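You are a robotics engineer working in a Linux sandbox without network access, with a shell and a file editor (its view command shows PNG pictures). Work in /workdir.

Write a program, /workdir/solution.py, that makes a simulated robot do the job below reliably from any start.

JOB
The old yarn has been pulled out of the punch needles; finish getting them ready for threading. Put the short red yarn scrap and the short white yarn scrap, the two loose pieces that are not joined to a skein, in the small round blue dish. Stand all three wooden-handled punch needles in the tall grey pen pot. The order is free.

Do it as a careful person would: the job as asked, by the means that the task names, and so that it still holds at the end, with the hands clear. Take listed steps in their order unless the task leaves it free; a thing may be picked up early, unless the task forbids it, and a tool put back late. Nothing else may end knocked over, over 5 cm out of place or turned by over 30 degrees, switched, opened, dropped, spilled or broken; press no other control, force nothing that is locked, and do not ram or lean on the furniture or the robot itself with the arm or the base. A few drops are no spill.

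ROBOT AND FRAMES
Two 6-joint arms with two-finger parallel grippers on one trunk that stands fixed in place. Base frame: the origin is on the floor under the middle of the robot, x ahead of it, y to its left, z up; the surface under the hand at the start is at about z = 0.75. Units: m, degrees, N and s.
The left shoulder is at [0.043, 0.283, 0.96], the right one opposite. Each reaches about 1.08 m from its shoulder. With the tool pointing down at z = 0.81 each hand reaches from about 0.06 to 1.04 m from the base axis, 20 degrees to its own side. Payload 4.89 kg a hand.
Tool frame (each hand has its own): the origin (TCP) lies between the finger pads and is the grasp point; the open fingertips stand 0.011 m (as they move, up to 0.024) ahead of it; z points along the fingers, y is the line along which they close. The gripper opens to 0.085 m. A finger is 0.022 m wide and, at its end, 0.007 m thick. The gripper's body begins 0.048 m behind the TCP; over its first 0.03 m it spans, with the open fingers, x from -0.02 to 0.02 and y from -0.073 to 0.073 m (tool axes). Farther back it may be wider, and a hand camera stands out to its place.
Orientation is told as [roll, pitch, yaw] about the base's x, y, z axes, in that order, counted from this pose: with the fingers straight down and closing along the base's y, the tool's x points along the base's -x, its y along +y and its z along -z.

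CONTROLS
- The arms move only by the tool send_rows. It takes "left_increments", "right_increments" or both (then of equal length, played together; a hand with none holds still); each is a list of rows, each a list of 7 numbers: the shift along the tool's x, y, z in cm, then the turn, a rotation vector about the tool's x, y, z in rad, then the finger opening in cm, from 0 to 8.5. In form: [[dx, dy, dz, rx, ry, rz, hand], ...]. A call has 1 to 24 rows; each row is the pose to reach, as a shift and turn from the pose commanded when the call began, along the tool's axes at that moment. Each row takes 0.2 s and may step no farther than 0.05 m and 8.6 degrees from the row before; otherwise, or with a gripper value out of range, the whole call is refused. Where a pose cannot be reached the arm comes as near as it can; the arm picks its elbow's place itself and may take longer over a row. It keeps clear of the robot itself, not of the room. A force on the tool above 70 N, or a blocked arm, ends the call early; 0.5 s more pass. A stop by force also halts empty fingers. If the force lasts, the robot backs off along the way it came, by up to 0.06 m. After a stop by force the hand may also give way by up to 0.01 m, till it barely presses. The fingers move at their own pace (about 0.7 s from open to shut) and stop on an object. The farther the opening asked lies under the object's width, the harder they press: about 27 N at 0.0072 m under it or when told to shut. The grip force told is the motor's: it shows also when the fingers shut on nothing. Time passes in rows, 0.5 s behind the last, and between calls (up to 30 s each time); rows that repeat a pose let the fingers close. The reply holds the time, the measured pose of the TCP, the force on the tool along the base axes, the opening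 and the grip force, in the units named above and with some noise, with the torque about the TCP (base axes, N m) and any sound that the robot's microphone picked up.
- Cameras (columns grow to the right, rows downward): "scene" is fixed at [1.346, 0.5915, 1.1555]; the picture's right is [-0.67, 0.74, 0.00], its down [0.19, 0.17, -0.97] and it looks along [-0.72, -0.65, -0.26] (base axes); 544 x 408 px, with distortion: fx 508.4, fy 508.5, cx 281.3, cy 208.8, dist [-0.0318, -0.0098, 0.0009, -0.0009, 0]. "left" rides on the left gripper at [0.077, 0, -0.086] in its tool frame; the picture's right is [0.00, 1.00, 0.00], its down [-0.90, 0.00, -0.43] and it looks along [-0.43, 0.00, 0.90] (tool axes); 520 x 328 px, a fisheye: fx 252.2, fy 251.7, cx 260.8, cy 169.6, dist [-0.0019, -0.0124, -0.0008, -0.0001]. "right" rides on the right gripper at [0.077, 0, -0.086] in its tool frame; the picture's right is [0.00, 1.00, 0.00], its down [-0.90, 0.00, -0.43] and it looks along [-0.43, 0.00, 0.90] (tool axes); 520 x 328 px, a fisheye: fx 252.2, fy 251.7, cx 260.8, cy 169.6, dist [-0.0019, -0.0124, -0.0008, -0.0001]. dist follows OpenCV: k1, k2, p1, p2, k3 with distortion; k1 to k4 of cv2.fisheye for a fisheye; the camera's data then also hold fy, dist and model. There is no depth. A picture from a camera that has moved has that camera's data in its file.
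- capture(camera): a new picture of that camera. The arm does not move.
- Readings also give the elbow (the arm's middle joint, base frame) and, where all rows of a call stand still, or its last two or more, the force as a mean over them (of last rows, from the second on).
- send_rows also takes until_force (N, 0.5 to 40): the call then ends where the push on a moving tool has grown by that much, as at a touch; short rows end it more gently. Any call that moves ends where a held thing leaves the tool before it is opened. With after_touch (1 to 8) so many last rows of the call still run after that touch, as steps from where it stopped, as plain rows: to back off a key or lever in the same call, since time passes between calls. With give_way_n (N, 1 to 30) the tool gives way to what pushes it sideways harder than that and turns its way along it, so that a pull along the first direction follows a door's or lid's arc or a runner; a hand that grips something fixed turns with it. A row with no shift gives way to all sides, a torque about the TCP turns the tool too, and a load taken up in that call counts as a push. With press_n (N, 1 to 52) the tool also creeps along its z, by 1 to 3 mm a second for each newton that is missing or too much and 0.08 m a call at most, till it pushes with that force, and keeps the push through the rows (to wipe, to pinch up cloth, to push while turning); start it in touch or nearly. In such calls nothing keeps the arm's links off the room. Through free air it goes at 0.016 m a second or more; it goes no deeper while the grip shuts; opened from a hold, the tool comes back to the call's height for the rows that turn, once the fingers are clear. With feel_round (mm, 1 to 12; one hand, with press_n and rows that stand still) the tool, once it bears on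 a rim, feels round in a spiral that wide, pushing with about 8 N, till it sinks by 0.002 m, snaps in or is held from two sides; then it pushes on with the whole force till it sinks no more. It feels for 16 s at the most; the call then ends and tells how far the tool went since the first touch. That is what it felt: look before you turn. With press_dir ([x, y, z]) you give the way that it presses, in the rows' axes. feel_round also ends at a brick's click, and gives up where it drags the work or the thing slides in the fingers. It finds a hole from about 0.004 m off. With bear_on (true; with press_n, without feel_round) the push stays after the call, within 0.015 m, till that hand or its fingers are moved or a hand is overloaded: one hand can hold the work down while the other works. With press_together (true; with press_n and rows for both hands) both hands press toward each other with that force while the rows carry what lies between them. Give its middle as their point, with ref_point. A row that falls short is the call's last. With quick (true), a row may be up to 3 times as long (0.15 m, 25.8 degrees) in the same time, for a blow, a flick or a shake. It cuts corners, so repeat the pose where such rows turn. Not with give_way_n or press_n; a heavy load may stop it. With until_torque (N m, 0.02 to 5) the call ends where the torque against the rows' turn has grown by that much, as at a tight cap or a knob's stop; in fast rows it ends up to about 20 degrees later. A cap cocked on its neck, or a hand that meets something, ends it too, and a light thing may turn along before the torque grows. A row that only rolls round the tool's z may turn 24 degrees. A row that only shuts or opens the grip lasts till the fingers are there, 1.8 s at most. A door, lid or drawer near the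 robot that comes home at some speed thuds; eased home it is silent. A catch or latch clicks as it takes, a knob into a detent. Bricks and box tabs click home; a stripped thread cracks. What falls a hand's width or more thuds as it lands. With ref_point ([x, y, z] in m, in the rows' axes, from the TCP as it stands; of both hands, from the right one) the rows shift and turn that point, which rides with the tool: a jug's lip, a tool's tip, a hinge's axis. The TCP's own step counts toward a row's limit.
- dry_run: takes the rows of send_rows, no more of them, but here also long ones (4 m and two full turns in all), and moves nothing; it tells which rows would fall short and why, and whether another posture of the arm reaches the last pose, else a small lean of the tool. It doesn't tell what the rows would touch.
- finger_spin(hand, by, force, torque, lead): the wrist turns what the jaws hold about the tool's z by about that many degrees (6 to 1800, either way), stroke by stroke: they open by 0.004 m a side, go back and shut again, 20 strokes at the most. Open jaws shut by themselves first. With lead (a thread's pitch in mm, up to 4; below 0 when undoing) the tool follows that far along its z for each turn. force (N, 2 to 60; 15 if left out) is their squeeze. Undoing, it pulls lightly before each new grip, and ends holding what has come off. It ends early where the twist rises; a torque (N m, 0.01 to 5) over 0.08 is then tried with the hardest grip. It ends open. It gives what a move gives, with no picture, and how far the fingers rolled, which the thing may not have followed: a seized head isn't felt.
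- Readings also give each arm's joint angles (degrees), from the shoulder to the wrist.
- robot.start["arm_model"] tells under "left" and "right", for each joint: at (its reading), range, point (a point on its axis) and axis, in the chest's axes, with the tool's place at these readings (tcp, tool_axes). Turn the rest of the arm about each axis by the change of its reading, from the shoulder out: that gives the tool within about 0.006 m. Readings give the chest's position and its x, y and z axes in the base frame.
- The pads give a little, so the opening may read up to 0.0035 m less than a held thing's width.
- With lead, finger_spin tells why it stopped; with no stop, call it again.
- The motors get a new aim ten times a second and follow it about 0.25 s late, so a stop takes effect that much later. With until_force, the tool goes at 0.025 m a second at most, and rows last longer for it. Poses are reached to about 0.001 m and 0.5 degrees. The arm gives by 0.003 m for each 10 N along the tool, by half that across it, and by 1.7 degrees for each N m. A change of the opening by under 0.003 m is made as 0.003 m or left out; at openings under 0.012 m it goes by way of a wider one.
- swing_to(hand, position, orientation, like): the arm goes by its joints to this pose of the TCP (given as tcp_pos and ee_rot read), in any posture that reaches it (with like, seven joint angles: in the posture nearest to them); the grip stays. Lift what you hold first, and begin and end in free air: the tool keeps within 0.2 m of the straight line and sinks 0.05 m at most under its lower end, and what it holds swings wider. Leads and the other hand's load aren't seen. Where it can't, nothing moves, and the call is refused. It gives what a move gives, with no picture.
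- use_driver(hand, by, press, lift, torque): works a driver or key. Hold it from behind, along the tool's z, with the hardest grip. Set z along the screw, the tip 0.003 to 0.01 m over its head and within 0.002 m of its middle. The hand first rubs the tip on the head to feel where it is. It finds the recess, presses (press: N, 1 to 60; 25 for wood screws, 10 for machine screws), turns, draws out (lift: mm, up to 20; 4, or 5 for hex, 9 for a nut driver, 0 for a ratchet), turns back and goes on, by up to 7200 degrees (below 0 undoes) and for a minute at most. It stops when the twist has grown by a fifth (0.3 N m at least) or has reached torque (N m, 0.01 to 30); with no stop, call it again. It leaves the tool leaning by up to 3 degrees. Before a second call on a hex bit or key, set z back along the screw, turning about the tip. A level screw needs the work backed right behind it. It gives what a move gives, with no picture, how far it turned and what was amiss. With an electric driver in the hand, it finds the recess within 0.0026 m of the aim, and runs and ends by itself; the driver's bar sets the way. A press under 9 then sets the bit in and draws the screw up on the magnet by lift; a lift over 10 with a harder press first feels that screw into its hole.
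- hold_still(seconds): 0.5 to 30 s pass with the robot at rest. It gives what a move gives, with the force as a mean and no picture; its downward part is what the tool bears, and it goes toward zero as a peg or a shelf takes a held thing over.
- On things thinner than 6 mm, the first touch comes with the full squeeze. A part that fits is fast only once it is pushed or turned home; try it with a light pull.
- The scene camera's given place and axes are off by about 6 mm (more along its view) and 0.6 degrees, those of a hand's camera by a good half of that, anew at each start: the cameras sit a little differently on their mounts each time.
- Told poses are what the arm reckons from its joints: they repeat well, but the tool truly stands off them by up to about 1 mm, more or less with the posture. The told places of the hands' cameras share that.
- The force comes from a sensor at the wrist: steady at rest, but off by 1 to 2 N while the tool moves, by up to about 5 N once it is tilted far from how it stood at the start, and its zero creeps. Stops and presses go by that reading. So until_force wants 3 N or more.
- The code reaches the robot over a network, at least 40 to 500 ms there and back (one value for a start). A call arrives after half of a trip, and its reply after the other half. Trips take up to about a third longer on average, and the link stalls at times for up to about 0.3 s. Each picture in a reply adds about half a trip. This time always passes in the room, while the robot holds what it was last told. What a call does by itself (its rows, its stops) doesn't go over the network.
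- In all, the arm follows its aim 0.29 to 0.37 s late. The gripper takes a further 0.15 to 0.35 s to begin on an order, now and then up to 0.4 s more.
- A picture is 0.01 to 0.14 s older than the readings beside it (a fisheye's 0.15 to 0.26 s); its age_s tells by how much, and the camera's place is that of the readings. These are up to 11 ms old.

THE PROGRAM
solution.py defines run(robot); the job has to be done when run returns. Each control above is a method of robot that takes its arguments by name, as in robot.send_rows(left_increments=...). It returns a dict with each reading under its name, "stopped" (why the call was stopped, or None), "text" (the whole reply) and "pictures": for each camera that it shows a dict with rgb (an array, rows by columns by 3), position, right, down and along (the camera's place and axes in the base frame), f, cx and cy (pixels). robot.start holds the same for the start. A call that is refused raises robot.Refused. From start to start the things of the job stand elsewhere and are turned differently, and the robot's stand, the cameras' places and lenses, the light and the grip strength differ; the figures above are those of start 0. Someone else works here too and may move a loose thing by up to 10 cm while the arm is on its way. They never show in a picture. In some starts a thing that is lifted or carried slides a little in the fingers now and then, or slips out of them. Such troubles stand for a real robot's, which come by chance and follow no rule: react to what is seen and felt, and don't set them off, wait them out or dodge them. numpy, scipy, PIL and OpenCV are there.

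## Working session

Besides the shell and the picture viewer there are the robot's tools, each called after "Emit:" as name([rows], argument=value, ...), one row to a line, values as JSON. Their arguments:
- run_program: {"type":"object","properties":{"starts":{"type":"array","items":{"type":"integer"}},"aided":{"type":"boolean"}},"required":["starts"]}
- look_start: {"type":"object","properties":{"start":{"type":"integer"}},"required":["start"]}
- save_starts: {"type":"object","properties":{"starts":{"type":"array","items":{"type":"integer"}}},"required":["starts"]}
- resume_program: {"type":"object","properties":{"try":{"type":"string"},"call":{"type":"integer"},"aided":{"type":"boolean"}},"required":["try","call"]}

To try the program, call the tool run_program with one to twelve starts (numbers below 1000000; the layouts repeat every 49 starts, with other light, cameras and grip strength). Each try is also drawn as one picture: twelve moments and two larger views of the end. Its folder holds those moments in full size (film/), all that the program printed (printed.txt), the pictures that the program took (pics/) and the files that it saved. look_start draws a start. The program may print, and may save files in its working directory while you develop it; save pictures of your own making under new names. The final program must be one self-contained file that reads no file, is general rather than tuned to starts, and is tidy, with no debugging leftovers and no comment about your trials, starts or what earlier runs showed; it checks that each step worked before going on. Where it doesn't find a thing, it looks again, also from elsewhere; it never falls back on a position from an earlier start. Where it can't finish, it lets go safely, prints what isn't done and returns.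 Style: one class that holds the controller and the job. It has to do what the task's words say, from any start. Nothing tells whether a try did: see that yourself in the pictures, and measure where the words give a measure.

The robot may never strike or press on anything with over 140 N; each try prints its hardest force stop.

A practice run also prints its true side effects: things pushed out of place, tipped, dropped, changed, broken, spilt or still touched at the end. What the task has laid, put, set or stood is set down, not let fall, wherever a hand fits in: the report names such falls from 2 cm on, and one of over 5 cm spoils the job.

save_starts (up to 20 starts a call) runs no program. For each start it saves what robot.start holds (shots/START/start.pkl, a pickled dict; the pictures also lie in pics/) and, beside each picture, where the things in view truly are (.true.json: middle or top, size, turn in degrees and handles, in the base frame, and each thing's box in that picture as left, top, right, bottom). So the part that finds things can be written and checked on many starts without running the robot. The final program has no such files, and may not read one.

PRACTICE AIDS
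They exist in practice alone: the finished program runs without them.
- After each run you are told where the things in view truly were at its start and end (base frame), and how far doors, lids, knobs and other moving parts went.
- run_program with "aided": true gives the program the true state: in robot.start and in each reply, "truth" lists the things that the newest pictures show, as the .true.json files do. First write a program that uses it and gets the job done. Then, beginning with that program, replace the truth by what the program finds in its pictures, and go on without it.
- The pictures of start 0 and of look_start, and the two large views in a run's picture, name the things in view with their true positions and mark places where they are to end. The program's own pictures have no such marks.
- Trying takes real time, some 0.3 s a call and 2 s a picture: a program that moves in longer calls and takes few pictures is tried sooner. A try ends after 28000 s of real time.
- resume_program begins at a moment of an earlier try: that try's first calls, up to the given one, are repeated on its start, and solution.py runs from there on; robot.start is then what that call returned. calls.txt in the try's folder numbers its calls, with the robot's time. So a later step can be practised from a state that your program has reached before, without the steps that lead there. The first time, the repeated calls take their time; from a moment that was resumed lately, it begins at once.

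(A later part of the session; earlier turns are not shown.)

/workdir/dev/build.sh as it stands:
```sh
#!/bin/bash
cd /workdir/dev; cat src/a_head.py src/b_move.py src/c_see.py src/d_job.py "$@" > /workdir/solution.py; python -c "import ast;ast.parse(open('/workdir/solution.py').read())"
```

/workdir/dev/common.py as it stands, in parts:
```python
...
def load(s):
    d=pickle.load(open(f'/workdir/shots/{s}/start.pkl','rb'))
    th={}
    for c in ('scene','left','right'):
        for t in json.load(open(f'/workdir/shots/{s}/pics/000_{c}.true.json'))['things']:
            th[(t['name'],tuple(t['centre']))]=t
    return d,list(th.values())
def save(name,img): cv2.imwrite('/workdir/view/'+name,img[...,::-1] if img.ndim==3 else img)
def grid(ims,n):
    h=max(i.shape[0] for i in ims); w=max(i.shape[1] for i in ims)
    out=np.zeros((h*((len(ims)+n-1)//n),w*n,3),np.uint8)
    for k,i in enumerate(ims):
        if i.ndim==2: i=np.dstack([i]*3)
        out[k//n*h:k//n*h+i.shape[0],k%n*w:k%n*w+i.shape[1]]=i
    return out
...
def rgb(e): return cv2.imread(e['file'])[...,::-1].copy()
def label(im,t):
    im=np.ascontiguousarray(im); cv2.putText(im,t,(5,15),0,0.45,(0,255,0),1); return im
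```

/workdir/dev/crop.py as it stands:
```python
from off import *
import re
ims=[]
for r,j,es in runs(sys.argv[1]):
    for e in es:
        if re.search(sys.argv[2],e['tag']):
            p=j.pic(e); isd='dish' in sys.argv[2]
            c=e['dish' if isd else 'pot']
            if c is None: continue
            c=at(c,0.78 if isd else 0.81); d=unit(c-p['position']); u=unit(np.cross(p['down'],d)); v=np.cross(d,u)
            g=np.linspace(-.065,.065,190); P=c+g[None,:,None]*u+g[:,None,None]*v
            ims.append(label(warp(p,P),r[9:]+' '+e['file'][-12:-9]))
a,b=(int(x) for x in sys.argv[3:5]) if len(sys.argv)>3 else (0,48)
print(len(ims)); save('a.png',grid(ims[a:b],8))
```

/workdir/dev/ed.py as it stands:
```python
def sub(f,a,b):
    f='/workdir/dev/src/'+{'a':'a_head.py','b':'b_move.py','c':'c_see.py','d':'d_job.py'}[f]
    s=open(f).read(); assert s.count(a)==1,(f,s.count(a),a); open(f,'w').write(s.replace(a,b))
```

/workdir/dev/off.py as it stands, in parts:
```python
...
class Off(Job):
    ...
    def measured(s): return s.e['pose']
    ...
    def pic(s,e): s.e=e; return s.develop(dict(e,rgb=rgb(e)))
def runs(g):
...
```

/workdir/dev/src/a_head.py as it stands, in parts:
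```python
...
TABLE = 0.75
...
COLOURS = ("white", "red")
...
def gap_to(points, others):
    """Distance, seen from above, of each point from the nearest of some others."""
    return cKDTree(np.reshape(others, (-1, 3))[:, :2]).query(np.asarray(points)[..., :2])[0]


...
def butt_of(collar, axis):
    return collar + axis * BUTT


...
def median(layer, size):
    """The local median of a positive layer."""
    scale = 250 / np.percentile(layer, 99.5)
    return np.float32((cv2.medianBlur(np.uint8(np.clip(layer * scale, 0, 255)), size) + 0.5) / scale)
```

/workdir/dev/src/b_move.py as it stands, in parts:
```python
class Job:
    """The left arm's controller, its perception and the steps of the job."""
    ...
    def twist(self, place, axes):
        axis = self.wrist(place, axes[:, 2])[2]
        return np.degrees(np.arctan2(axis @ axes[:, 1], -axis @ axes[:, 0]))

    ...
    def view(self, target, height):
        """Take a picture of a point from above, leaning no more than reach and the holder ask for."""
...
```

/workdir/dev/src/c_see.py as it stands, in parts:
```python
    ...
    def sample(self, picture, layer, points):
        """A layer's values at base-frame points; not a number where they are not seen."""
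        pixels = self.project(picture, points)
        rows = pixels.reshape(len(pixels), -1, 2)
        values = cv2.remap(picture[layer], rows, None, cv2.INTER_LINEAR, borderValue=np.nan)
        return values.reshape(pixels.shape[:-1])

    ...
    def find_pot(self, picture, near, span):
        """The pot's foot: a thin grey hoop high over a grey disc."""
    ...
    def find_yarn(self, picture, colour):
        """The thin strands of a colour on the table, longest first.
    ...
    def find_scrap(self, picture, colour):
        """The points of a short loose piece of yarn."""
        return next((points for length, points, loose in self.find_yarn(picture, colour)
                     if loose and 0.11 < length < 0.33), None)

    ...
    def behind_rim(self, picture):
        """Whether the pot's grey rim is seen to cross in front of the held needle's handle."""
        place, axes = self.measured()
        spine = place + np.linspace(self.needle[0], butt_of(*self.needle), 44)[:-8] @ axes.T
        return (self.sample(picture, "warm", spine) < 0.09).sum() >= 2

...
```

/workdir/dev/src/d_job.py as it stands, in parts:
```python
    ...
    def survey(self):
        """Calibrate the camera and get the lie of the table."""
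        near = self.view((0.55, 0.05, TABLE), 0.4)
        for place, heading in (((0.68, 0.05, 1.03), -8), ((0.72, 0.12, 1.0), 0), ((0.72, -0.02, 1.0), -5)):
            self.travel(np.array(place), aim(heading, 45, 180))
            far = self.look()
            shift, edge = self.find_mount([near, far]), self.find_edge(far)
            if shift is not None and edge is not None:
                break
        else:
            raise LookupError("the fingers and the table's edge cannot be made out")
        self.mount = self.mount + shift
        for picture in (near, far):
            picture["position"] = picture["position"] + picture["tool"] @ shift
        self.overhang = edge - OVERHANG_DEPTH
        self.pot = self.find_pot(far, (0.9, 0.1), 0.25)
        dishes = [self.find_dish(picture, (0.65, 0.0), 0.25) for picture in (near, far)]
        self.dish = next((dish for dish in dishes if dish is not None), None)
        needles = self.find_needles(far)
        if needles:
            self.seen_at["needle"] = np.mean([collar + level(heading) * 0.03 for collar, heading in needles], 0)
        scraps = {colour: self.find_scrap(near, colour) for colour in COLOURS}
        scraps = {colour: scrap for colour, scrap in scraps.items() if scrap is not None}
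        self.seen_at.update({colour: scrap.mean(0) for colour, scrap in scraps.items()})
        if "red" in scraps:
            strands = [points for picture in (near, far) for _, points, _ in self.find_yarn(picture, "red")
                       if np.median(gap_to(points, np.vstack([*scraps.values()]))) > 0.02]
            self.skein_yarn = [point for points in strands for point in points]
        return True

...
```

Emit:
run_program(starts=[99,110,100,70,112,113,114,115], aided=true)

```text
start 99: the program ran to its end; ended at 134 s after 52 calls; force stops 0; side effects: none; picture: runs/011_start99/film.png
truly, at the start (base frame, m): white yarn scrap middle [0.392, -0.051, 0.753]; dish for yarn ends middle [0.616, -0.043, 0.773], turned -155.0 degrees; red yarn scrap middle [0.402, 0.066, 0.753]; punch needle middle [0.801, -0.067, 0.764], turned 171.0 degrees; pen pot middle [0.941, 0.151, 0.799], turned 173.0 degrees; punch needle middle [0.799, -0.036, 0.764], turned 168.0 degrees; punch needle middle [0.792, -0.001, 0.764], turned 170.0 degrees; red yarn middle [0.595, 0.161, 0.753]; yarn skein middle [0.564, 0.35, 0.79], turned 90.0 degrees
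truly, at the end (base frame, m): white yarn scrap middle [0.617, -0.044, 0.763]; dish for yarn ends middle [0.616, -0.043, 0.773], turned -155.0 degrees; red yarn scrap middle [0.613, -0.046, 0.768]; punch needle middle [0.801, -0.067, 0.764], turned 171.0 degrees; pen pot middle [0.941, 0.151, 0.799], turned 173.0 degrees; punch needle middle [0.799, -0.036, 0.764], turned 168.0 degrees; punch needle middle [0.792, -0.001, 0.764], turned 170.0 degrees; red yarn middle [0.595, 0.161, 0.753]; yarn skein middle [0.564, 0.35, 0.79], turned 90.0 degrees; black yarn middle [0.812, 0.246, 0.754]; embroidery frame middle [0.795, -0.38, 0.787], turned 90.0 degrees; yarn skein middle [0.689, 0.38, 0.79], turned 90.0 degrees
truly, parts that move: phone holder's jaw slides from 0 (shut) to 20 (open) mm: -0 at the start, -0 to -0 on the way, -0 at the end
t 68.5 [('left hand out of reach, approached as far as the arm can', 'row 16 (row 16: joint 6 at its end (1 is at the shoulder); short by 0.003 m and 5.0 degrees)')]
white True 0.763 0.783 0.038
red True 0.768 0.795 0.037

start 110: the program ran to its end; ended at 140 s after 48 calls; force stops 0; side effects: none; picture: runs/011_start110/film.png
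truly, at the start (base frame, m): white yarn scrap middle [0.442, -0.051, 0.753]; dish for yarn ends middle [0.701, -0.011, 0.773], turned -92.0 degrees; red yarn scrap middle [0.452, 0.066, 0.753]; punch needle middle [0.851, -0.067, 0.764], turned 171.0 degrees; pen pot middle [0.968, 0.15, 0.799], turned 66.0 degrees; punch needle middle [0.849, -0.036, 0.764], turned 168.0 degrees; punch needle middle [0.842, -0.001, 0.764], turned 170.0 degrees; red yarn middle [0.645, 0.161, 0.753]; yarn skein middle [0.614, 0.35, 0.79], turned 90.0 degrees; yarn skein middle [0.739, 0.38, 0.79], turned 90.0 degrees; embroidery frame middle [0.845, -0.38, 0.787], turned 90.0 degrees
truly, at the end (base frame, m): white yarn scrap middle [0.699, -0.013, 0.763]; dish for yarn ends middle [0.701, -0.011, 0.773], turned -92.0 degrees; red yarn scrap middle [0.701, -0.008, 0.764]; punch needle middle [0.851, -0.067, 0.764], turned 171.0 degrees; pen pot middle [0.968, 0.15, 0.799], turned 66.0 degrees; punch needle middle [0.849, -0.036, 0.764], turned 168.0 degrees; punch needle middle [0.842, -0.001, 0.764], turned 170.0 degrees; red yarn middle [0.645, 0.161, 0.753]; black yarn middle [0.862, 0.246, 0.754]; yarn skein middle [0.614, 0.35, 0.79], turned 90.0 degrees; yarn skein middle [0.739, 0.38, 0.79], turned 90.0 degrees; embroidery frame middle [0.845, -0.38, 0.787], turned 90.0 degrees; marker pen middle [0.92, 0.315, 0.759], turned 168.0 degrees
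truly, parts that move: phone holder's jaw slides from 0 (shut) to 20 (open) mm: -0 at the start, -0 to -0 on the way, -0 at the end
white True 0.763 0.778 0.037
MOVED white yarn scrap [0.703, -0.011, 0.763] [0.699, -0.013, 0.763] None None t 134.6 12 stow_scrap/_run
red True 0.764 0.775 0.037

start 100: the program ran to its end; ended at 117 s after 48 calls; force stops 0; side effects: none; picture: runs/011_start100/film.png
truly, at the start (base frame, m): white yarn scrap middle [0.392, -0.051, 0.753]; dish for yarn ends middle [0.573, -0.042, 0.773], turned 46.0 degrees; red yarn scrap middle [0.402, 0.066, 0.753]; punch needle middle [0.801, -0.067, 0.764], turned 171.0 degrees; pen pot middle [0.789, 0.153, 0.799], turned -34.0 degrees; punch needle middle [0.799, -0.036, 0.764], turned 168.0 degrees; punch needle middle [0.792, -0.001, 0.764], turned 170.0 degrees; yarn skein middle [0.564, 0.35, 0.79], turned 90.0 degrees; red yarn middle [0.595, 0.161, 0.753]; yarn skein middle [0.689, 0.38, 0.79], turned 90.0 degrees
truly, at the end (base frame, m): white yarn scrap middle [0.571, -0.049, 0.76]; dish for yarn ends middle [0.573, -0.042, 0.773], turned 46.0 degrees; red yarn scrap middle [0.577, -0.043, 0.763]; punch needle middle [0.801, -0.067, 0.764], turned 171.0 degrees; pen pot middle [0.789, 0.153, 0.799], turned -34.0 degrees; punch needle middle [0.799, -0.036, 0.764], turned 168.0 degrees; punch needle middle [0.792, -0.001, 0.764], turned 170.0 degrees; red yarn middle [0.595, 0.161, 0.753]; yarn skein middle [0.564, 0.35, 0.79], turned 90.0 degrees; black yarn middle [0.812, 0.246, 0.754]
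truly, parts that move: phone holder's jaw slides from 0 (shut) to 20 (open) mm: -0 at the start, -0 to -0 on the way, -0 at the end
white True 0.761 0.772 0.037
red True 0.763 0.779 0.037

start 70: the program ran to its end; ended at 126 s after 48 calls; force stops 0; side effects: none; picture: runs/011_start70/film.png
truly, at the start (base frame, m): white yarn scrap middle [0.492, -0.101, 0.753]; dish for yarn ends middle [0.7, -0.023, 0.773], turned -88.0 degrees; red yarn scrap middle [0.502, 0.016, 0.753]; punch needle middle [0.901, -0.117, 0.764], turned 171.0 degrees; pen pot middle [0.931, 0.091, 0.799], turned -71.0 degrees; punch needle middle [0.899, -0.086, 0.764], turned 168.0 degrees; punch needle middle [0.892, -0.051, 0.764], turned 170.0 degrees; yarn skein middle [0.664, 0.3, 0.79], turned 90.0 degrees; red yarn middle [0.695, 0.111, 0.753]; yarn skein middle [0.789, 0.33, 0.79], turned 90.0 degrees
truly, at the end (base frame, m): white yarn scrap middle [0.697, -0.038, 0.767]; dish for yarn ends middle [0.7, -0.023, 0.773], turned -88.0 degrees; red yarn scrap middle [0.703, -0.027, 0.765]; punch needle middle [0.901, -0.117, 0.764], turned 171.0 degrees; pen pot middle [0.931, 0.091, 0.799], turned -71.0 degrees; punch needle middle [0.899, -0.086, 0.764], turned 168.0 degrees; punch needle middle [0.892, -0.051, 0.764], turned 170.0 degrees; red yarn middle [0.695, 0.111, 0.753]; yarn skein middle [0.664, 0.3, 0.79], turned 90.0 degrees; black yarn middle [0.911, 0.197, 0.754]; yarn skein middle [0.789, 0.33, 0.79], turned 90.0 degrees
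truly, parts that move: phone holder's jaw slides from 0 (shut) to 20 (open) mm: -0 at the start, -0 to -0 on the way, -0 at the end
white True 0.768 0.79 0.038
red True 0.765 0.786 0.036

start 112: the program ran to its end; ended at 117 s after 48 calls; force stops 0; side effects: none; picture: runs/011_start112/film.png
truly, at the start (base frame, m): white yarn scrap middle [0.492, -0.051, 0.753]; dish for yarn ends middle [0.652, -0.008, 0.773], turned -161.0 degrees; red yarn scrap middle [0.502, 0.066, 0.753]; punch needle middle [0.901, -0.067, 0.764], turned 171.0 degrees; pen pot middle [1.028, 0.145, 0.799], turned 7.0 degrees; punch needle middle [0.899, -0.036, 0.764], turned 168.0 degrees; punch needle middle [0.892, -0.001, 0.764], turned 170.0 degrees; yarn skein middle [0.664, 0.35, 0.79], turned 90.0 degrees; red yarn middle [0.695, 0.161, 0.753]; yarn skein middle [0.789, 0.38, 0.79], turned 90.0 degrees; embroidery frame middle [0.895, -0.379, 0.787], turned 90.0 degrees
truly, at the end (base frame, m): white yarn scrap middle [0.648, -0.013, 0.76]; dish for yarn ends middle [0.652, -0.008, 0.773], turned -161.0 degrees; red yarn scrap middle [0.654, -0.01, 0.762]; punch needle middle [0.901, -0.067, 0.764], turned 171.0 degrees; pen pot middle [1.028, 0.145, 0.799], turned 7.0 degrees; punch needle middle [0.899, -0.036, 0.764], turned 168.0 degrees; punch needle middle [0.892, -0.001, 0.764], turned 170.0 degrees; red yarn middle [0.695, 0.161, 0.753]; yarn skein middle [0.664, 0.35, 0.79], turned 90.0 degrees; black yarn middle [0.911, 0.247, 0.754]; yarn skein middle [0.789, 0.38, 0.79], turned 90.0 degrees
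truly, parts that move: phone holder's jaw slides from 0 (shut) to 20 (open) mm: -0 at the start, -0 to -0 on the way, -0 at the end
white True 0.76 0.769 0.037
red True 0.762 0.768 0.036

start 113: the program ran to its end; ended at 132 s after 52 calls; force stops 0; side effects: none; picture: runs/011_start113/film.png
truly, at the start (base frame, m): white yarn scrap middle [0.442, -0.101, 0.753]; dish for yarn ends middle [0.585, -0.043, 0.773], turned 1.0 degrees; red yarn scrap middle [0.452, 0.016, 0.753]; punch needle middle [0.851, -0.117, 0.764], turned 171.0 degrees; pen pot middle [0.897, 0.076, 0.799], turned -136.0 degrees; punch needle middle [0.849, -0.086, 0.764], turned 168.0 degrees; punch needle middle [0.842, -0.051, 0.764], turned 170.0 degrees; yarn skein middle [0.614, 0.3, 0.79], turned 90.0 degrees; red yarn middle [0.645, 0.111, 0.753]; yarn skein middle [0.739, 0.33, 0.79], turned 90.0 degrees
truly, at the end (base frame, m): white yarn scrap middle [0.586, -0.04, 0.769]; dish for yarn ends middle [0.585, -0.043, 0.773], turned 1.0 degrees; red yarn scrap middle [0.587, -0.047, 0.762]; punch needle middle [0.851, -0.117, 0.764], turned 171.0 degrees; pen pot middle [0.897, 0.076, 0.799], turned -136.0 degrees; punch needle middle [0.849, -0.086, 0.764], turned 168.0 degrees; punch needle middle [0.842, -0.051, 0.764], turned 170.0 degrees; red yarn middle [0.645, 0.111, 0.753]; yarn skein middle [0.614, 0.3, 0.79], turned 90.0 degrees; black yarn middle [0.862, 0.196, 0.754]; yarn skein middle [0.739, 0.33, 0.79], turned 90.0 degrees
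truly, parts that move: phone holder's jaw slides from 0 (shut) to 20 (open) mm: -0 at the start, -0 to -0 on the way, -0 at the end
t 68.0 [('left hand out of reach, approached as far as the arm can', 'row 16 (row 16: joint 6 at its end (1 is at the shoulder); short by 0.003 m and 5.0 degrees)')]
white True 0.768 0.805 0.044
MOVED white yarn scrap [0.586, -0.045, 0.768] [0.586, -0.04, 0.769] None None t 127.5 14 stow_scrap/_run
red True 0.762 0.775 0.037

start 114: the program ran to its end; ended at 132 s after 48 calls; force stops 0; side effects: none; picture: runs/011_start114/film.png
truly, at the start (base frame, m): white yarn scrap middle [0.442, -0.051, 0.753]; dish for yarn ends middle [0.679, -0.001, 0.773], turned -31.0 degrees; red yarn scrap middle [0.452, 0.066, 0.753]; punch needle middle [0.851, -0.067, 0.764], turned 171.0 degrees; pen pot middle [0.819, 0.122, 0.799], turned -61.0 degrees; punch needle middle [0.849, -0.036, 0.764], turned 168.0 degrees; punch needle middle [0.842, -0.001, 0.764], turned 170.0 degrees; yarn skein middle [0.614, 0.35, 0.79], turned 90.0 degrees; red yarn middle [0.645, 0.161, 0.753]; yarn skein middle [0.739, 0.38, 0.79], turned 90.0 degrees; embroidery frame middle [0.845, -0.379, 0.787], turned 90.0 degrees
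truly, at the end (base frame, m): white yarn scrap middle [0.683, -0.009, 0.761]; dish for yarn ends middle [0.679, -0.001, 0.773], turned -31.0 degrees; red yarn scrap middle [0.682, -0.001, 0.764]; punch needle middle [0.851, -0.067, 0.764], turned 171.0 degrees; pen pot middle [0.819, 0.122, 0.799], turned -61.0 degrees; punch needle middle [0.849, -0.036, 0.764], turned 168.0 degrees; punch needle middle [0.842, -0.001, 0.764], turned 170.0 degrees; red yarn middle [0.645, 0.161, 0.753]; yarn skein middle [0.614, 0.35, 0.79], turned 90.0 degrees; black yarn middle [0.861, 0.247, 0.754]; yarn skein middle [0.739, 0.38, 0.79], turned 90.0 degrees
truly, parts that move: phone holder's jaw slides from 0 (shut) to 20 (open) mm: -0 at the start, -0 to -0 on the way, -0 at the end
white True 0.761 0.772 0.037
MOVED white yarn scrap [0.684, -0.013, 0.761] [0.683, -0.009, 0.761] None None t 126.8 12 stow_scrap/_run
red True 0.764 0.776 0.037

start 115: the program ran to its end; ended at 114 s after 48 calls; force stops 0; side effects: none; picture: runs/011_start115/film.png
truly, at the start (base frame, m): white yarn scrap middle [0.442, -0.051, 0.753]; dish for yarn ends middle [0.603, -0.04, 0.773], turned -80.0 degrees; red yarn scrap middle [0.452, 0.066, 0.753]; punch needle middle [0.851, -0.067, 0.764], turned 171.0 degrees; pen pot middle [0.898, 0.106, 0.799], turned -164.0 degrees; punch needle middle [0.849, -0.036, 0.764], turned 168.0 degrees; punch needle middle [0.842, -0.001, 0.764], turned 170.0 degrees; red yarn middle [0.645, 0.161, 0.753]; yarn skein middle [0.614, 0.35, 0.79], turned 90.0 degrees; yarn skein middle [0.739, 0.38, 0.79], turned 90.0 degrees
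truly, at the end (base frame, m): white yarn scrap middle [0.609, -0.048, 0.761]; dish for yarn ends middle [0.603, -0.04, 0.773], turned -80.0 degrees; red yarn scrap middle [0.603, -0.037, 0.763]; punch needle middle [0.851, -0.067, 0.764], turned 171.0 degrees; pen pot middle [0.898, 0.106, 0.799], turned -164.0 degrees; punch needle middle [0.849, -0.036, 0.764], turned 168.0 degrees; punch needle middle [0.842, -0.001, 0.764], turned 170.0 degrees; red yarn middle [0.645, 0.161, 0.753]; yarn skein middle [0.614, 0.35, 0.79], turned 90.0 degrees; black yarn middle [0.862, 0.246, 0.754]
truly, parts that move: phone holder's jaw slides from 0 (shut) to 20 (open) mm: -0 at the start, -0 to -0 on the way, -0 at the end
white True 0.761 0.769 0.036
MOVED white yarn scrap [0.61, -0.052, 0.761] [0.609, -0.048, 0.761] None None t 111.1 12 stow_scrap/_run
red True 0.763 0.781 0.037
```

```bash
cd /workdir/dev; python crop.py '011_*' inspect_dish
```

```text
16
```

View /workdir/view/a.png

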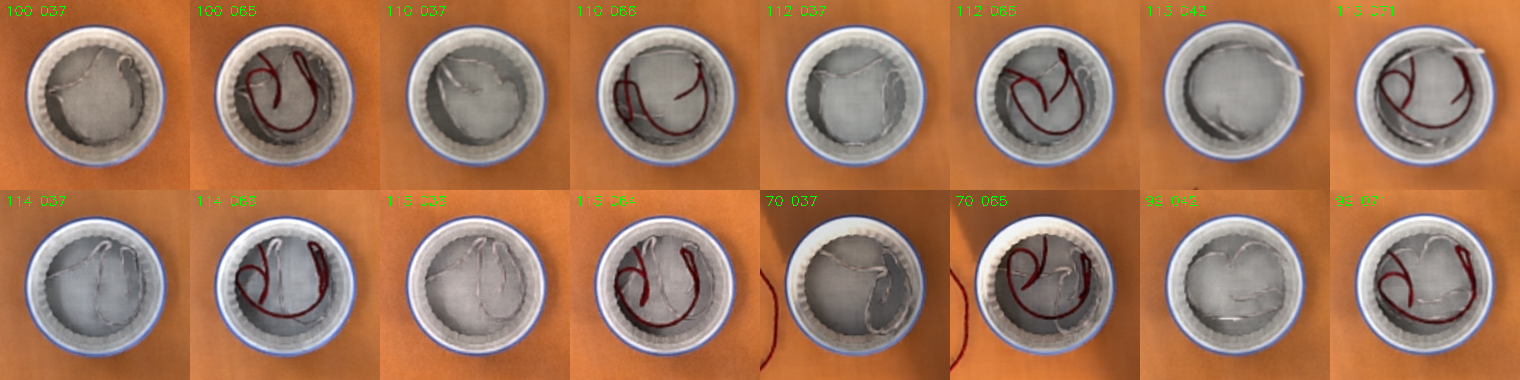

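```bash
cd /workdir/dev; python - <<'E'
from off import *
j=Off()
for run in('011_start113','011_start114'):
  for f,r in pickle.load(open(f'/workdir/runs/{run}/log.pkl','rb'))[:18]:
    j.reading=r; P,R=Job.measured(j); print(f,r['t'],r['left_joint angles'][5],round(j.twist(P,R)),end=' | ')
  print()
print(load(0)[0]['arm_model']['left']['range'])
E
```

```text
travel 11.9 93.8 158 | travel 15.5 101.2 169 | travel 23.6 93.5 159 | travel 26.6 93.6 159 | travel 30.5 93.7 160 | travel 40.5 90.1 -42 | lift_scrap 43.4 90.1 -41 | shift 46.1 90.1 -41 | shift 47.3 90.1 -41 | set_fingers 49.2 90.1 -41 | lift_scrap 53.0 90.1 -44 | travel 57.5 90.2 -41 | coil_scrap 68.0 90.3 175 | set_fingers 70.1 90.3 175 | shift 72.0 90.3 175 | travel 75.2 93.3 159 | travel 78.9 93.2 160 | travel 82.8 93.6 158 | 
travel 12.1 93.7 159 | travel 15.7 101.0 169 | travel 24.4 93.5 159 | travel 27.7 90.0 148 | lift_scrap 30.6 90.0 146 | shift 33.4 90.0 146 | shift 34.7 90.0 146 | set_fingers 36.9 90.0 146 | lift_scrap 40.7 90.0 149 | travel 46.2 90.0 147 | coil_scrap 57.1 90.1 -91 | set_fingers 59.1 90.1 -91 | shift 61.1 90.1 -91 | travel 71.6 93.8 158 | travel 76.0 93.7 159 | travel 80.6 94.0 157 | travel 83.9 90.0 163 | lift_scrap 86.9 90.0 162 | 
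[[-170.0, 170.0], [-95.0, 112.0], [0.0, 0.0], [2.0, 164.0], [-66.0, 273.0], [-170.0, 170.0], [-175.0, 175.0]]
```

```bash
cd /workdir/dev; python - <<'E'
from ed import *
sub('d','''        scraps = {colour: self.find_scrap(near, colour) for colour in COLOURS}
        scraps = {colour: scrap for colour, scrap in scraps.items() if scrap is not None}
        self.seen_at.update({colour: scrap.mean(0) for colour, scrap in scraps.items()})
        if "red" in scraps:
            strands = [points for picture in (near, far) for _, points, _ in self.find_yarn(picture, "red")
                       if np.median(gap_to(points, np.vstack([*scraps.values()]))) > 0.02]
''','''        scraps = {colour: self.find_scrap(near, colour) for colour in COLOURS}
        self.seen_at.update({colour: scrap.mean(0) for colour, scrap in scraps.items() if scrap is not None})
        if scraps["red"] is not None:
            strands = [points for picture in (near, far) for length, points, _ in self.find_yarn(picture, "red")
                       if length > 0.07 and np.median(gap_to(points, scraps["red"])) > 0.02]
''')
sub('d','near = self.view((0.55, 0.05, TABLE), 0.4)','near = self.view((0.52, 0.02, TABLE), 0.4)')
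E
./build.sh wrap.py
```

```text
(no output)
```

Emit:
run_program(starts=[148,150,155,116,117,118,119,120,121,122,123,124])

```text
start 148: the program ran to its end; ended at 327 s after 142 calls; force stops 0; side effects: none; picture: runs/012_start148/film.png
truly, at the start (base frame, m): white yarn scrap middle [0.392, -0.051, 0.753]; dish for yarn ends middle [0.616, -0.043, 0.773], turned -155.0 degrees; red yarn scrap middle [0.402, 0.066, 0.753]; punch needle middle [0.801, -0.067, 0.764], turned 171.0 degrees; pen pot middle [0.941, 0.151, 0.799], turned 173.0 degrees; punch needle middle [0.799, -0.036, 0.764], turned 168.0 degrees; punch needle middle [0.792, -0.001, 0.764], turned 170.0 degrees; embroidery frame middle [0.795, -0.38, 0.787], turned 90.0 degrees; yarn skein middle [0.564, 0.35, 0.79], turned 90.0 degrees; red yarn middle [0.595, 0.161, 0.753]; yarn skein middle [0.689, 0.38, 0.79], turned 90.0 degrees
truly, at the end (base frame, m): white yarn scrap middle [0.611, -0.043, 0.76]; dish for yarn ends middle [0.616, -0.043, 0.773], turned -155.0 degrees; red yarn scrap middle [0.615, -0.035, 0.763]; punch needle middle [0.932, 0.136, 0.819], turned 171.0 degrees; pen pot middle [0.94, 0.154, 0.799], turned 172.0 degrees; punch needle middle [0.938, 0.174, 0.82], turned 174.0 degrees; punch needle middle [0.932, 0.156, 0.813], turned 175.0 degrees; yarn skein middle [0.564, 0.35, 0.79], turned 90.0 degrees; red yarn middle [0.595, 0.161, 0.753]; yarn skein middle [0.689, 0.38, 0.79], turned 90.0 degrees
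truly, parts that move: phone holder's jaw slides from 0 (shut) to 20 (open) mm: -0 at the start, -0 to -0 on the way, -0 at the end
Trying again: the needle did not get into the pot
Trying again: the needle did not get into the pot
Done: scraps in the dish, needles in the pen pot.

start 150: the program ran to its end; ended at 262 s after 116 calls; force stops 0; side effects: none; picture: runs/012_start150/film.png
truly, at the start (base frame, m): white yarn scrap middle [0.392, -0.051, 0.753]; dish for yarn ends middle [0.564, -0.043, 0.773], turned 155.0 degrees; red yarn scrap middle [0.402, 0.066, 0.753]; punch needle middle [0.801, -0.067, 0.764], turned 171.0 degrees; pen pot middle [0.96, 0.049, 0.799], turned -171.0 degrees; punch needle middle [0.799, -0.036, 0.764], turned 168.0 degrees; punch needle middle [0.792, -0.001, 0.764], turned 170.0 degrees; red yarn middle [0.595, 0.161, 0.753]; yarn skein middle [0.564, 0.35, 0.79], turned 90.0 degrees; embroidery frame middle [0.795, -0.379, 0.787], turned 90.0 degrees; yarn skein middle [0.689, 0.38, 0.79], turned 90.0 degrees; black yarn middle [0.811, 0.247, 0.754]; phone holder's jaw middle [0.969, 0.202, 1.034], slid to -0.0 (shut 0.0, open 0.02); marker pen middle [0.87, 0.315, 0.759], turned 168.0 degrees
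truly, at the end (base frame, m): white yarn scrap middle [0.558, -0.044, 0.76]; dish for yarn ends middle [0.564, -0.043, 0.773], turned 155.0 degrees; red yarn scrap middle [0.561, -0.036, 0.765]; punch needle middle [0.953, 0.032, 0.819], turned 171.0 degrees; pen pot middle [0.959, 0.05, 0.799], turned -171.0 degrees; punch needle middle [0.96, 0.07, 0.82], turned 161.0 degrees; punch needle middle [0.952, 0.052, 0.813], turned 168.0 degrees; yarn skein middle [0.564, 0.35, 0.79], turned 90.0 degrees; red yarn middle [0.595, 0.161, 0.753]; yarn skein middle [0.689, 0.38, 0.79], turned 90.0 degrees
truly, parts that move: phone holder's jaw slides from 0 (shut) to 20 (open) mm: -0 at the start, -0 to -0 on the way, -0 at the end
Done: scraps in the dish, needles in the pen pot.

start 155: the program ran to its end; ended at 288 s after 116 calls; force stops 0; side effects: none; picture: runs/012_start155/film.png
truly, at the start (base frame, m): white yarn scrap middle [0.392, -0.001, 0.753]; dish for yarn ends middle [0.539, 0.082, 0.773], turned 104.0 degrees; red yarn scrap middle [0.402, 0.116, 0.753]; punch needle middle [0.801, -0.017, 0.764], turned 171.0 degrees; pen pot middle [0.958, 0.103, 0.799], turned 116.0 degrees; punch needle middle [0.799, 0.014, 0.764], turned 168.0 degrees; punch needle middle [0.792, 0.049, 0.764], turned 170.0 degrees; yarn skein middle [0.564, 0.4, 0.79], turned 90.0 degrees; yarn skein middle [0.689, 0.43, 0.79], turned 90.0 degrees; red yarn middle [0.595, 0.211, 0.753]
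truly, at the end (base frame, m): white yarn scrap middle [0.532, 0.081, 0.76]; dish for yarn ends middle [0.539, 0.082, 0.773], turned 104.0 degrees; red yarn scrap middle [0.539, 0.088, 0.762]; punch needle middle [0.949, 0.087, 0.819], turned 172.0 degrees; pen pot middle [0.957, 0.105, 0.799], turned 115.0 degrees; punch needle middle [0.956, 0.125, 0.82], turned 175.0 degrees; punch needle middle [0.949, 0.107, 0.813], turned 177.0 degrees; red yarn middle [0.595, 0.211, 0.753]; yarn skein middle [0.564, 0.4, 0.79], turned 90.0 degrees; yarn skein middle [0.689, 0.43, 0.79], turned 90.0 degrees
truly, parts that move: phone holder's jaw slides from 0 (shut) to 20 (open) mm: -0 at the start, -0 to -0 on the way, -0 at the end
Done: scraps in the dish, needles in the pen pot.

start 116: the program ran to its end; ended at 276 s after 120 calls; force stops 0; side effects: none; picture: runs/012_start116/film.png
truly, at the start (base frame, m): white yarn scrap middle [0.392, -0.101, 0.753]; dish for yarn ends middle [0.608, -0.098, 0.773], turned 75.0 degrees; red yarn scrap middle [0.402, 0.016, 0.753]; punch needle middle [0.801, -0.117, 0.764], turned 171.0 degrees; pen pot middle [0.851, 0.059, 0.799], turned 140.0 degrees; punch needle middle [0.799, -0.086, 0.764], turned 168.0 degrees; punch needle middle [0.792, -0.051, 0.764], turned 170.0 degrees; yarn skein middle [0.564, 0.3, 0.79], turned 90.0 degrees; yarn skein middle [0.689, 0.33, 0.79], turned 90.0 degrees; phone holder's jaw middle [0.969, 0.152, 1.034], slid to -0.0 (shut 0.0, open 0.02); red yarn middle [0.595, 0.111, 0.753]; embroidery frame middle [0.795, -0.429, 0.787], turned 90.0 degrees; black yarn middle [0.811, 0.197, 0.754]
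truly, at the end (base frame, m): white yarn scrap middle [0.602, -0.098, 0.76]; dish for yarn ends middle [0.608, -0.098, 0.773], turned 75.0 degrees; red yarn scrap middle [0.609, -0.09, 0.763]; punch needle middle [0.841, 0.042, 0.819], turned 167.0 degrees; pen pot middle [0.85, 0.06, 0.799], turned 141.0 degrees; punch needle middle [0.845, 0.08, 0.821], turned 172.0 degrees; punch needle middle [0.842, 0.062, 0.812], turned 172.0 degrees; yarn skein middle [0.564, 0.3, 0.79], turned 90.0 degrees; red yarn middle [0.595, 0.111, 0.753]; yarn skein middle [0.689, 0.33, 0.79], turned 90.0 degrees; embroidery frame middle [0.795, -0.429, 0.787], turned 90.0 degrees
truly, parts that move: phone holder's jaw slides from 0 (shut) to 20 (open) mm: -0 at the start, -0 to -0 on the way, -0 at the end
t 148.7 refit [ 2.4444  1.7778 -2.5556  0.7157  0.5082]
t 198.0 refit [ 0.8889  0.6667 -3.7778  0.76    0.3477]
Done: scraps in the dish, needles in the pen pot.

start 117: the program ran to its end; ended at 282 s after 116 calls; force stops 0; side effects: none; picture: runs/012_start117/film.png
truly, at the start (base frame, m): white yarn scrap middle [0.492, -0.101, 0.753]; dish for yarn ends middle [0.704, -0.041, 0.773], turned -100.0 degrees; red yarn scrap middle [0.502, 0.016, 0.753]; punch needle middle [0.901, -0.117, 0.764], turned 171.0 degrees; pen pot middle [1.04, 0.098, 0.799], turned 168.0 degrees; punch needle middle [0.899, -0.086, 0.764], turned 168.0 degrees; punch needle middle [0.892, -0.051, 0.764], turned 170.0 degrees; yarn skein middle [0.664, 0.3, 0.79], turned 90.0 degrees; red yarn middle [0.695, 0.111, 0.753]; yarn skein middle [0.789, 0.33, 0.79], turned 90.0 degrees
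truly, at the end (base frame, m): white yarn scrap middle [0.7, -0.039, 0.76]; dish for yarn ends middle [0.704, -0.041, 0.773], turned -100.0 degrees; red yarn scrap middle [0.708, -0.039, 0.764]; punch needle middle [1.029, 0.083, 0.819], turned 172.0 degrees; pen pot middle [1.038, 0.099, 0.799], turned 167.0 degrees; punch needle middle [1.038, 0.119, 0.82], turned 169.0 degrees; punch needle middle [1.03, 0.101, 0.812], turned 168.0 degrees; yarn skein middle [0.664, 0.3, 0.79], turned 90.0 degrees; red yarn middle [0.695, 0.111, 0.753]; yarn skein middle [0.789, 0.33, 0.79], turned 90.0 degrees
truly, parts that move: phone holder's jaw slides from 0 (shut) to 20 (open) mm: -0 at the start, -0 to -0 on the way, -0 at the end
Done: scraps in the dish, needles in the pen pot.

start 118: the program ran to its end; ended at 267 s after 116 calls; force stops 0; side effects: none; picture: runs/012_start118/film.png
truly, at the start (base frame, m): white yarn scrap middle [0.442, -0.051, 0.753]; dish for yarn ends middle [0.672, -0.045, 0.773], turned -17.0 degrees; red yarn scrap middle [0.452, 0.066, 0.753]; punch needle middle [0.851, -0.067, 0.764], turned 171.0 degrees; pen pot middle [0.873, 0.15, 0.799], turned -16.0 degrees; punch needle middle [0.849, -0.036, 0.764], turned 168.0 degrees; punch needle middle [0.842, -0.001, 0.764], turned 170.0 degrees; yarn skein middle [0.614, 0.35, 0.79], turned 90.0 degrees; red yarn middle [0.645, 0.161, 0.753]; yarn skein middle [0.739, 0.38, 0.79], turned 90.0 degrees
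truly, at the end (base frame, m): white yarn scrap middle [0.668, -0.043, 0.76]; dish for yarn ends middle [0.672, -0.045, 0.773], turned -17.0 degrees; red yarn scrap middle [0.664, -0.041, 0.765]; punch needle middle [0.87, 0.167, 0.819], turned 170.0 degrees; pen pot middle [0.871, 0.147, 0.799], turned -15.0 degrees; punch needle middle [0.863, 0.13, 0.82], turned 172.0 degrees; punch needle middle [0.863, 0.149, 0.812], turned 165.0 degrees; yarn skein middle [0.614, 0.35, 0.79], turned 90.0 degrees; red yarn middle [0.645, 0.161, 0.753]; yarn skein middle [0.739, 0.38, 0.79], turned 90.0 degrees
truly, parts that move: phone holder's jaw slides from 0 (shut) to 20 (open) mm: -0 at the start, -0 to -0 on the way, -0 at the end
Done: scraps in the dish, needles in the pen pot.

start 119: the program ran to its end; ended at 749 s after 269 calls; force stops 0; side effects: none; picture: runs/012_start119/film.png
truly, at the start (base frame, m): white yarn scrap middle [0.492, -0.101, 0.753]; dish for yarn ends middle [0.7, -0.023, 0.773], turned -88.0 degrees; red yarn scrap middle [0.502, 0.016, 0.753]; punch needle middle [0.901, -0.117, 0.764], turned 171.0 degrees; pen pot middle [0.931, 0.091, 0.799], turned -71.0 degrees; punch needle middle [0.899, -0.086, 0.764], turned 168.0 degrees; punch needle middle [0.892, -0.051, 0.764], turned 170.0 degrees; yarn skein middle [0.664, 0.3, 0.79], turned 90.0 degrees; red yarn middle [0.695, 0.111, 0.753]; embroidery frame middle [0.895, -0.43, 0.787], turned 90.0 degrees; yarn skein middle [0.789, 0.33, 0.79], turned 90.0 degrees
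truly, at the end (base frame, m): white yarn scrap middle [0.694, -0.022, 0.76]; dish for yarn ends middle [0.7, -0.022, 0.773], turned -88.0 degrees; red yarn scrap middle [0.705, -0.022, 0.761]; punch needle middle [0.917, 0.117, 0.819], turned 178.0 degrees; pen pot middle [0.925, 0.102, 0.799], turned -73.0 degrees; punch needle middle [0.919, 0.099, 0.808], turned -166.0 degrees; punch needle middle [0.927, 0.082, 0.821], turned -170.0 degrees; yarn skein middle [0.664, 0.3, 0.79], turned 90.0 degrees; red yarn middle [0.695, 0.111, 0.753]; yarn skein middle [0.789, 0.33, 0.79], turned 90.0 degrees
truly, parts that move: phone holder's jaw slides from 0 (shut) to 20 (open) mm: -0 at the start, -0 to -0 on the way, -0 at the end
Trying again: the needle did not get into the pot
t 192.7 refit [ 2.8889 -3.3333 -6.2222  0.5785  0.3285]
Trying again: the needle did not get into the pot
Trying again: the needle did not get into the pot
Trying again: the needle did not get into the pot
t 308.0 refit [ 6.8889  3.5556 -1.7778  0.4715  0.1315]
t 361.0 refit [ 3.5556  1.7778 -3.      0.4337  0.2661]
Trying again: the needle did not get into the pot
Trying again: the needle did not get into the pot
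t 437.8 refit [ 0.8889 -0.2222 -5.4444  0.5115  0.2683]
Trying again: the needle did not get into the pot
Trying again: the needle did not get into the pot
Trying again: the needle did not get into the pot
Trying again: the needle did not get into the pot
t 591.7 refit [ 1.5556 -0.8889 -8.4444  0.5019  0.2598]
t 645.7 refit [ 1.5556 -0.6667 -6.6667  0.4467  0.2999]
Trying again: the needle did not get into the pot
Trying again: the needle did not get into the pot
t 713.6 refit [ 2.4444 -0.2222 -8.1111  0.5085  0.2772]
Done: scraps in the dish, needles in the pen pot.

start 120: the program ran to its end; ended at 271 s after 116 calls; force stops 0; side effects: none; picture: runs/012_start120/film.png
truly, at the start (base frame, m): white yarn scrap middle [0.442, -0.001, 0.753]; dish for yarn ends middle [0.609, 0.051, 0.773], turned -57.0 degrees; red yarn scrap middle [0.452, 0.116, 0.753]; punch needle middle [0.851, -0.017, 0.764], turned 171.0 degrees; pen pot middle [0.947, 0.162, 0.799], turned -69.0 degrees; punch needle middle [0.849, 0.014, 0.764], turned 168.0 degrees; punch needle middle [0.842, 0.049, 0.764], turned 170.0 degrees; yarn skein middle [0.614, 0.4, 0.79], turned 90.0 degrees; red yarn middle [0.645, 0.211, 0.753]; yarn skein middle [0.739, 0.43, 0.79], turned 90.0 degrees
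truly, at the end (base frame, m): white yarn scrap middle [0.604, 0.053, 0.76]; dish for yarn ends middle [0.609, 0.051, 0.773], turned -57.0 degrees; red yarn scrap middle [0.609, 0.059, 0.763]; punch needle middle [0.937, 0.145, 0.819], turned 172.0 degrees; pen pot middle [0.946, 0.162, 0.799], turned -69.0 degrees; punch needle middle [0.941, 0.182, 0.821], turned 178.0 degrees; punch needle middle [0.938, 0.164, 0.812], turned 172.0 degrees; red yarn middle [0.645, 0.211, 0.753]; yarn skein middle [0.614, 0.4, 0.79], turned 90.0 degrees
truly, parts that move: phone holder's jaw slides from 0 (shut) to 20 (open) mm: -0 at the start, -0 to -0 on the way, -0 at the end
Done: scraps in the dish, needles in the pen pot.

start 121: the program ran to its end; ended at 269 s after 116 calls; force stops 0; side effects: none; picture: runs/012_start121/film.png
truly, at the start (base frame, m): white yarn scrap middle [0.392, -0.001, 0.753]; dish for yarn ends middle [0.605, 0.008, 0.773], turned -38.0 degrees; red yarn scrap middle [0.402, 0.116, 0.753]; punch needle middle [0.801, -0.017, 0.764], turned 171.0 degrees; pen pot middle [0.851, 0.204, 0.799], turned 148.0 degrees; punch needle middle [0.799, 0.014, 0.764], turned 168.0 degrees; punch needle middle [0.792, 0.049, 0.764], turned 170.0 degrees; red yarn middle [0.595, 0.211, 0.753]; yarn skein middle [0.564, 0.4, 0.79], turned 90.0 degrees; yarn skein middle [0.689, 0.43, 0.79], turned 90.0 degrees; embroidery frame middle [0.795, -0.33, 0.787], turned 90.0 degrees; black yarn middle [0.812, 0.296, 0.754]
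truly, at the end (base frame, m): white yarn scrap middle [0.599, 0.009, 0.761]; dish for yarn ends middle [0.605, 0.008, 0.773], turned -37.0 degrees; red yarn scrap middle [0.604, 0.015, 0.765]; punch needle middle [0.842, 0.187, 0.82], turned 176.0 degrees; pen pot middle [0.85, 0.205, 0.799], turned 148.0 degrees; punch needle middle [0.845, 0.225, 0.82], turned -180.0 degrees; punch needle middle [0.842, 0.206, 0.812], turned 178.0 degrees; red yarn middle [0.595, 0.211, 0.753]; yarn skein middle [0.564, 0.4, 0.79], turned 90.0 degrees; yarn skein middle [0.689, 0.43, 0.79], turned 90.0 degrees
truly, parts that move: phone holder's jaw slides from 0 (shut) to 20 (open) mm: -0 at the start, -0 to -0 on the way, -0 at the end
Done: scraps in the dish, needles in the pen pot.

start 122: the program ran to its end; ended at 284 s after 131 calls; force stops 0; side effects: none; picture: runs/012_start122/film.png
truly, at the start (base frame, m): white yarn scrap middle [0.442, -0.101, 0.753]; dish for yarn ends middle [0.675, -0.1, 0.773], turned -81.0 degrees; red yarn scrap middle [0.452, 0.016, 0.753]; punch needle middle [0.851, -0.117, 0.764], turned 171.0 degrees; pen pot middle [1.002, -0.037, 0.799], turned 161.0 degrees; punch needle middle [0.849, -0.086, 0.764], turned 168.0 degrees; punch needle middle [0.842, -0.051, 0.764], turned 170.0 degrees; embroidery frame middle [0.845, -0.43, 0.787], turned 90.0 degrees; red yarn middle [0.645, 0.111, 0.753]; yarn skein middle [0.614, 0.3, 0.79], turned 90.0 degrees; yarn skein middle [0.739, 0.33, 0.79], turned 90.0 degrees; phone holder's jaw middle [1.019, 0.151, 1.034], slid to -0.0 (shut 0.0, open 0.02); black yarn middle [0.862, 0.196, 0.754]
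truly, at the end (base frame, m): white yarn scrap middle [0.669, -0.1, 0.761]; dish for yarn ends middle [0.675, -0.1, 0.773], turned -81.0 degrees; red yarn scrap middle [0.668, -0.096, 0.763]; punch needle middle [0.851, -0.117, 0.764], turned 171.0 degrees; pen pot middle [1.002, -0.037, 0.799], turned 161.0 degrees; punch needle middle [0.849, -0.086, 0.764], turned 168.0 degrees; punch needle middle [0.842, -0.051, 0.764], turned 170.0 degrees; yarn skein middle [0.614, 0.3, 0.79], turned 90.0 degrees; red yarn middle [0.645, 0.111, 0.753]; yarn skein middle [0.739, 0.33, 0.79], turned 90.0 degrees
truly, parts that move: phone holder's jaw slides from 0 (shut) to 20 (open) mm: -0 at the start, -0 to -0 on the way, -0 at the end
Trying again: the pen pot no longer stands where it was seen
Trying again: the pen pot no longer stands where it was seen
Trying again: the pen pot no longer stands where it was seen
Trying again: the pen pot no longer stands where it was seen
Trying again: the pen pot no longer stands where it was seen
Giving up: the pen pot is not to be seen
Not done: 0 of 3 needles are seen to stand in the pen pot

start 123: the program ran to its end; ended at 296 s after 124 calls; force stops 0; side effects: none; picture: runs/012_start123/film.png
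truly, at the start (base frame, m): white yarn scrap middle [0.442, -0.101, 0.753]; dish for yarn ends middle [0.638, -0.09, 0.773], turned -31.0 degrees; red yarn scrap middle [0.452, 0.016, 0.753]; punch needle middle [0.851, -0.117, 0.764], turned 171.0 degrees; pen pot middle [0.903, 0.103, 0.799], turned -152.0 degrees; punch needle middle [0.849, -0.086, 0.764], turned 168.0 degrees; punch needle middle [0.842, -0.051, 0.764], turned 170.0 degrees; yarn skein middle [0.614, 0.3, 0.79], turned 90.0 degrees; red yarn middle [0.645, 0.111, 0.753]; yarn skein middle [0.739, 0.33, 0.79], turned 90.0 degrees
truly, at the end (base frame, m): white yarn scrap middle [0.634, -0.088, 0.761]; dish for yarn ends middle [0.638, -0.09, 0.773], turned -30.0 degrees; red yarn scrap middle [0.637, -0.082, 0.763]; punch needle middle [0.893, 0.086, 0.819], turned 171.0 degrees; pen pot middle [0.901, 0.105, 0.799], turned -153.0 degrees; punch needle middle [0.898, 0.124, 0.82], turned 173.0 degrees; punch needle middle [0.893, 0.105, 0.812], turned 177.0 degrees; yarn skein middle [0.614, 0.3, 0.79], turned 90.0 degrees; red yarn middle [0.645, 0.111, 0.753]; yarn skein middle [0.739, 0.33, 0.79], turned 90.0 degrees
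truly, parts that move: phone holder's jaw slides from 0 (shut) to 20 (open) mm: -0 at the start, -0 to -0 on the way, -0 at the end
Done: scraps in the dish, needles in the pen pot.

start 124: the program ran to its end; ended at 306 s after 137 calls; force stops 0; side effects: none; picture: runs/012_start124/film.png
truly, at the start (base frame, m): white yarn scrap middle [0.492, -0.101, 0.753]; dish for yarn ends middle [0.666, -0.079, 0.773], turned 132.0 degrees; red yarn scrap middle [0.502, 0.016, 0.753]; punch needle middle [0.901, -0.117, 0.764], turned 171.0 degrees; pen pot middle [1.02, 0.053, 0.799], turned 176.0 degrees; punch needle middle [0.899, -0.086, 0.764], turned 168.0 degrees; punch needle middle [0.892, -0.051, 0.764], turned 170.0 degrees; yarn skein middle [0.664, 0.3, 0.79], turned 90.0 degrees; red yarn middle [0.695, 0.111, 0.753]; yarn skein middle [0.789, 0.33, 0.79], turned 90.0 degrees
truly, at the end (base frame, m): white yarn scrap middle [0.662, -0.076, 0.761]; dish for yarn ends middle [0.666, -0.079, 0.773], turned 132.0 degrees; red yarn scrap middle [0.665, -0.073, 0.764]; punch needle middle [1.011, 0.035, 0.82], turned 170.0 degrees; pen pot middle [1.019, 0.054, 0.799], turned 175.0 degrees; punch needle middle [1.016, 0.073, 0.82], turned 171.0 degrees; punch needle middle [1.011, 0.054, 0.812], turned 175.0 degrees; yarn skein middle [0.664, 0.3, 0.79], turned 90.0 degrees; red yarn middle [0.695, 0.111, 0.753]; yarn skein middle [0.789, 0.33, 0.79], turned 90.0 degrees
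truly, parts that move: phone holder's jaw slides from 0 (shut) to 20 (open) mm: -0 at the start, -0 to -0 on the way, -0 at the end
Trying again: the needle did not get into the pot
Done: scraps in the dish, needles in the pen pot.
```

```bash
cd /workdir/dev; cat > t13.py <<'E'
from off import *
ims=[]
for r,j,es in runs(sys.argv[1]):
    o=[];q=[]
    for k,e in enumerate(es):
        t=e['tag']
        if t.startswith('insert'):
            p=j.pic(e); c,a=j.needle=e['needle']; P,R=e['pose']; bz=(P+R@butt_of(c,a))[2]
            if bz<0.8:
                w=j.sample(p,'warm',P+np.linspace(c,butt_of(c,a),44)[:-8]@R.T); o.append(round(float(np.sort(w)[1]),2))
                if not j.behind_rim(p) and len(o)<3: ims.append(label(rgb(e),r+e['file'][-13:]))
            elif (R@a)[0]<0:
                j.find_pot(p,e['pot'],0.01); q.append(np.round(j.quality,2).astype(float).round(2).tolist())
                if '122' in r and len(q)<2: ims.append(label(rgb(e),r+e['file'][-13:])); ims.append(rgb(es[k+1]))
    print(r,o[:8],q[:3])
save('a.png',grid(ims[:9],3))
E
python t13.py '012*'
```

```text
012_start116 [0.0, -0.04, -0.03] [[0.75, 0.64], [0.78, 0.65], [0.76, 0.61]]
012_start117 [0.02, 0.03, 0.02] [[0.6, 0.68], [0.58, 0.66], [0.53, 0.62]]
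012_start118 [0.02, -0.01, -0.02] [[0.77, 0.62], [0.82, 0.62], [0.8, 0.61]]
012_start119 [0.1, 0.09, 0.09, 0.09, 0.08, 0.1, 0.09, 0.09] [[0.6, 0.61], [0.56, 0.61], [0.63, 0.63]]
012_start120 [0.08, 0.06, 0.07] [[0.53, 0.68], [0.56, 0.66], [0.53, 0.58]]
012_start121 [0.01, -0.01, -0.0] [[0.7, 0.65], [0.72, 0.64], [0.71, 0.61]]
012_start122 [] [[0.03, 0.56], [0.04, 0.56], [0.03, 0.55]]
012_start123 [0.05, 0.04, 0.04] [[0.58, 0.64], [0.6, 0.6], [0.56, 0.59]]
012_start124 [0.09, 0.09, 0.08, 0.08] [[0.64, 0.7], [0.65, 0.71], [0.7, 0.66]]
012_start148 [0.1, 0.09, 0.09, 0.06, 0.08] [[0.67, 0.71], [0.66, 0.71], [0.65, 0.7]]
012_start150 [0.03, 0.0, 0.01] [[0.57, 0.63], [0.62, 0.62], [0.62, 0.6]]
012_start155 [0.05, 0.02, 0.06] [[0.51, 0.68], [0.6, 0.66], [0.61, 0.62]]
```

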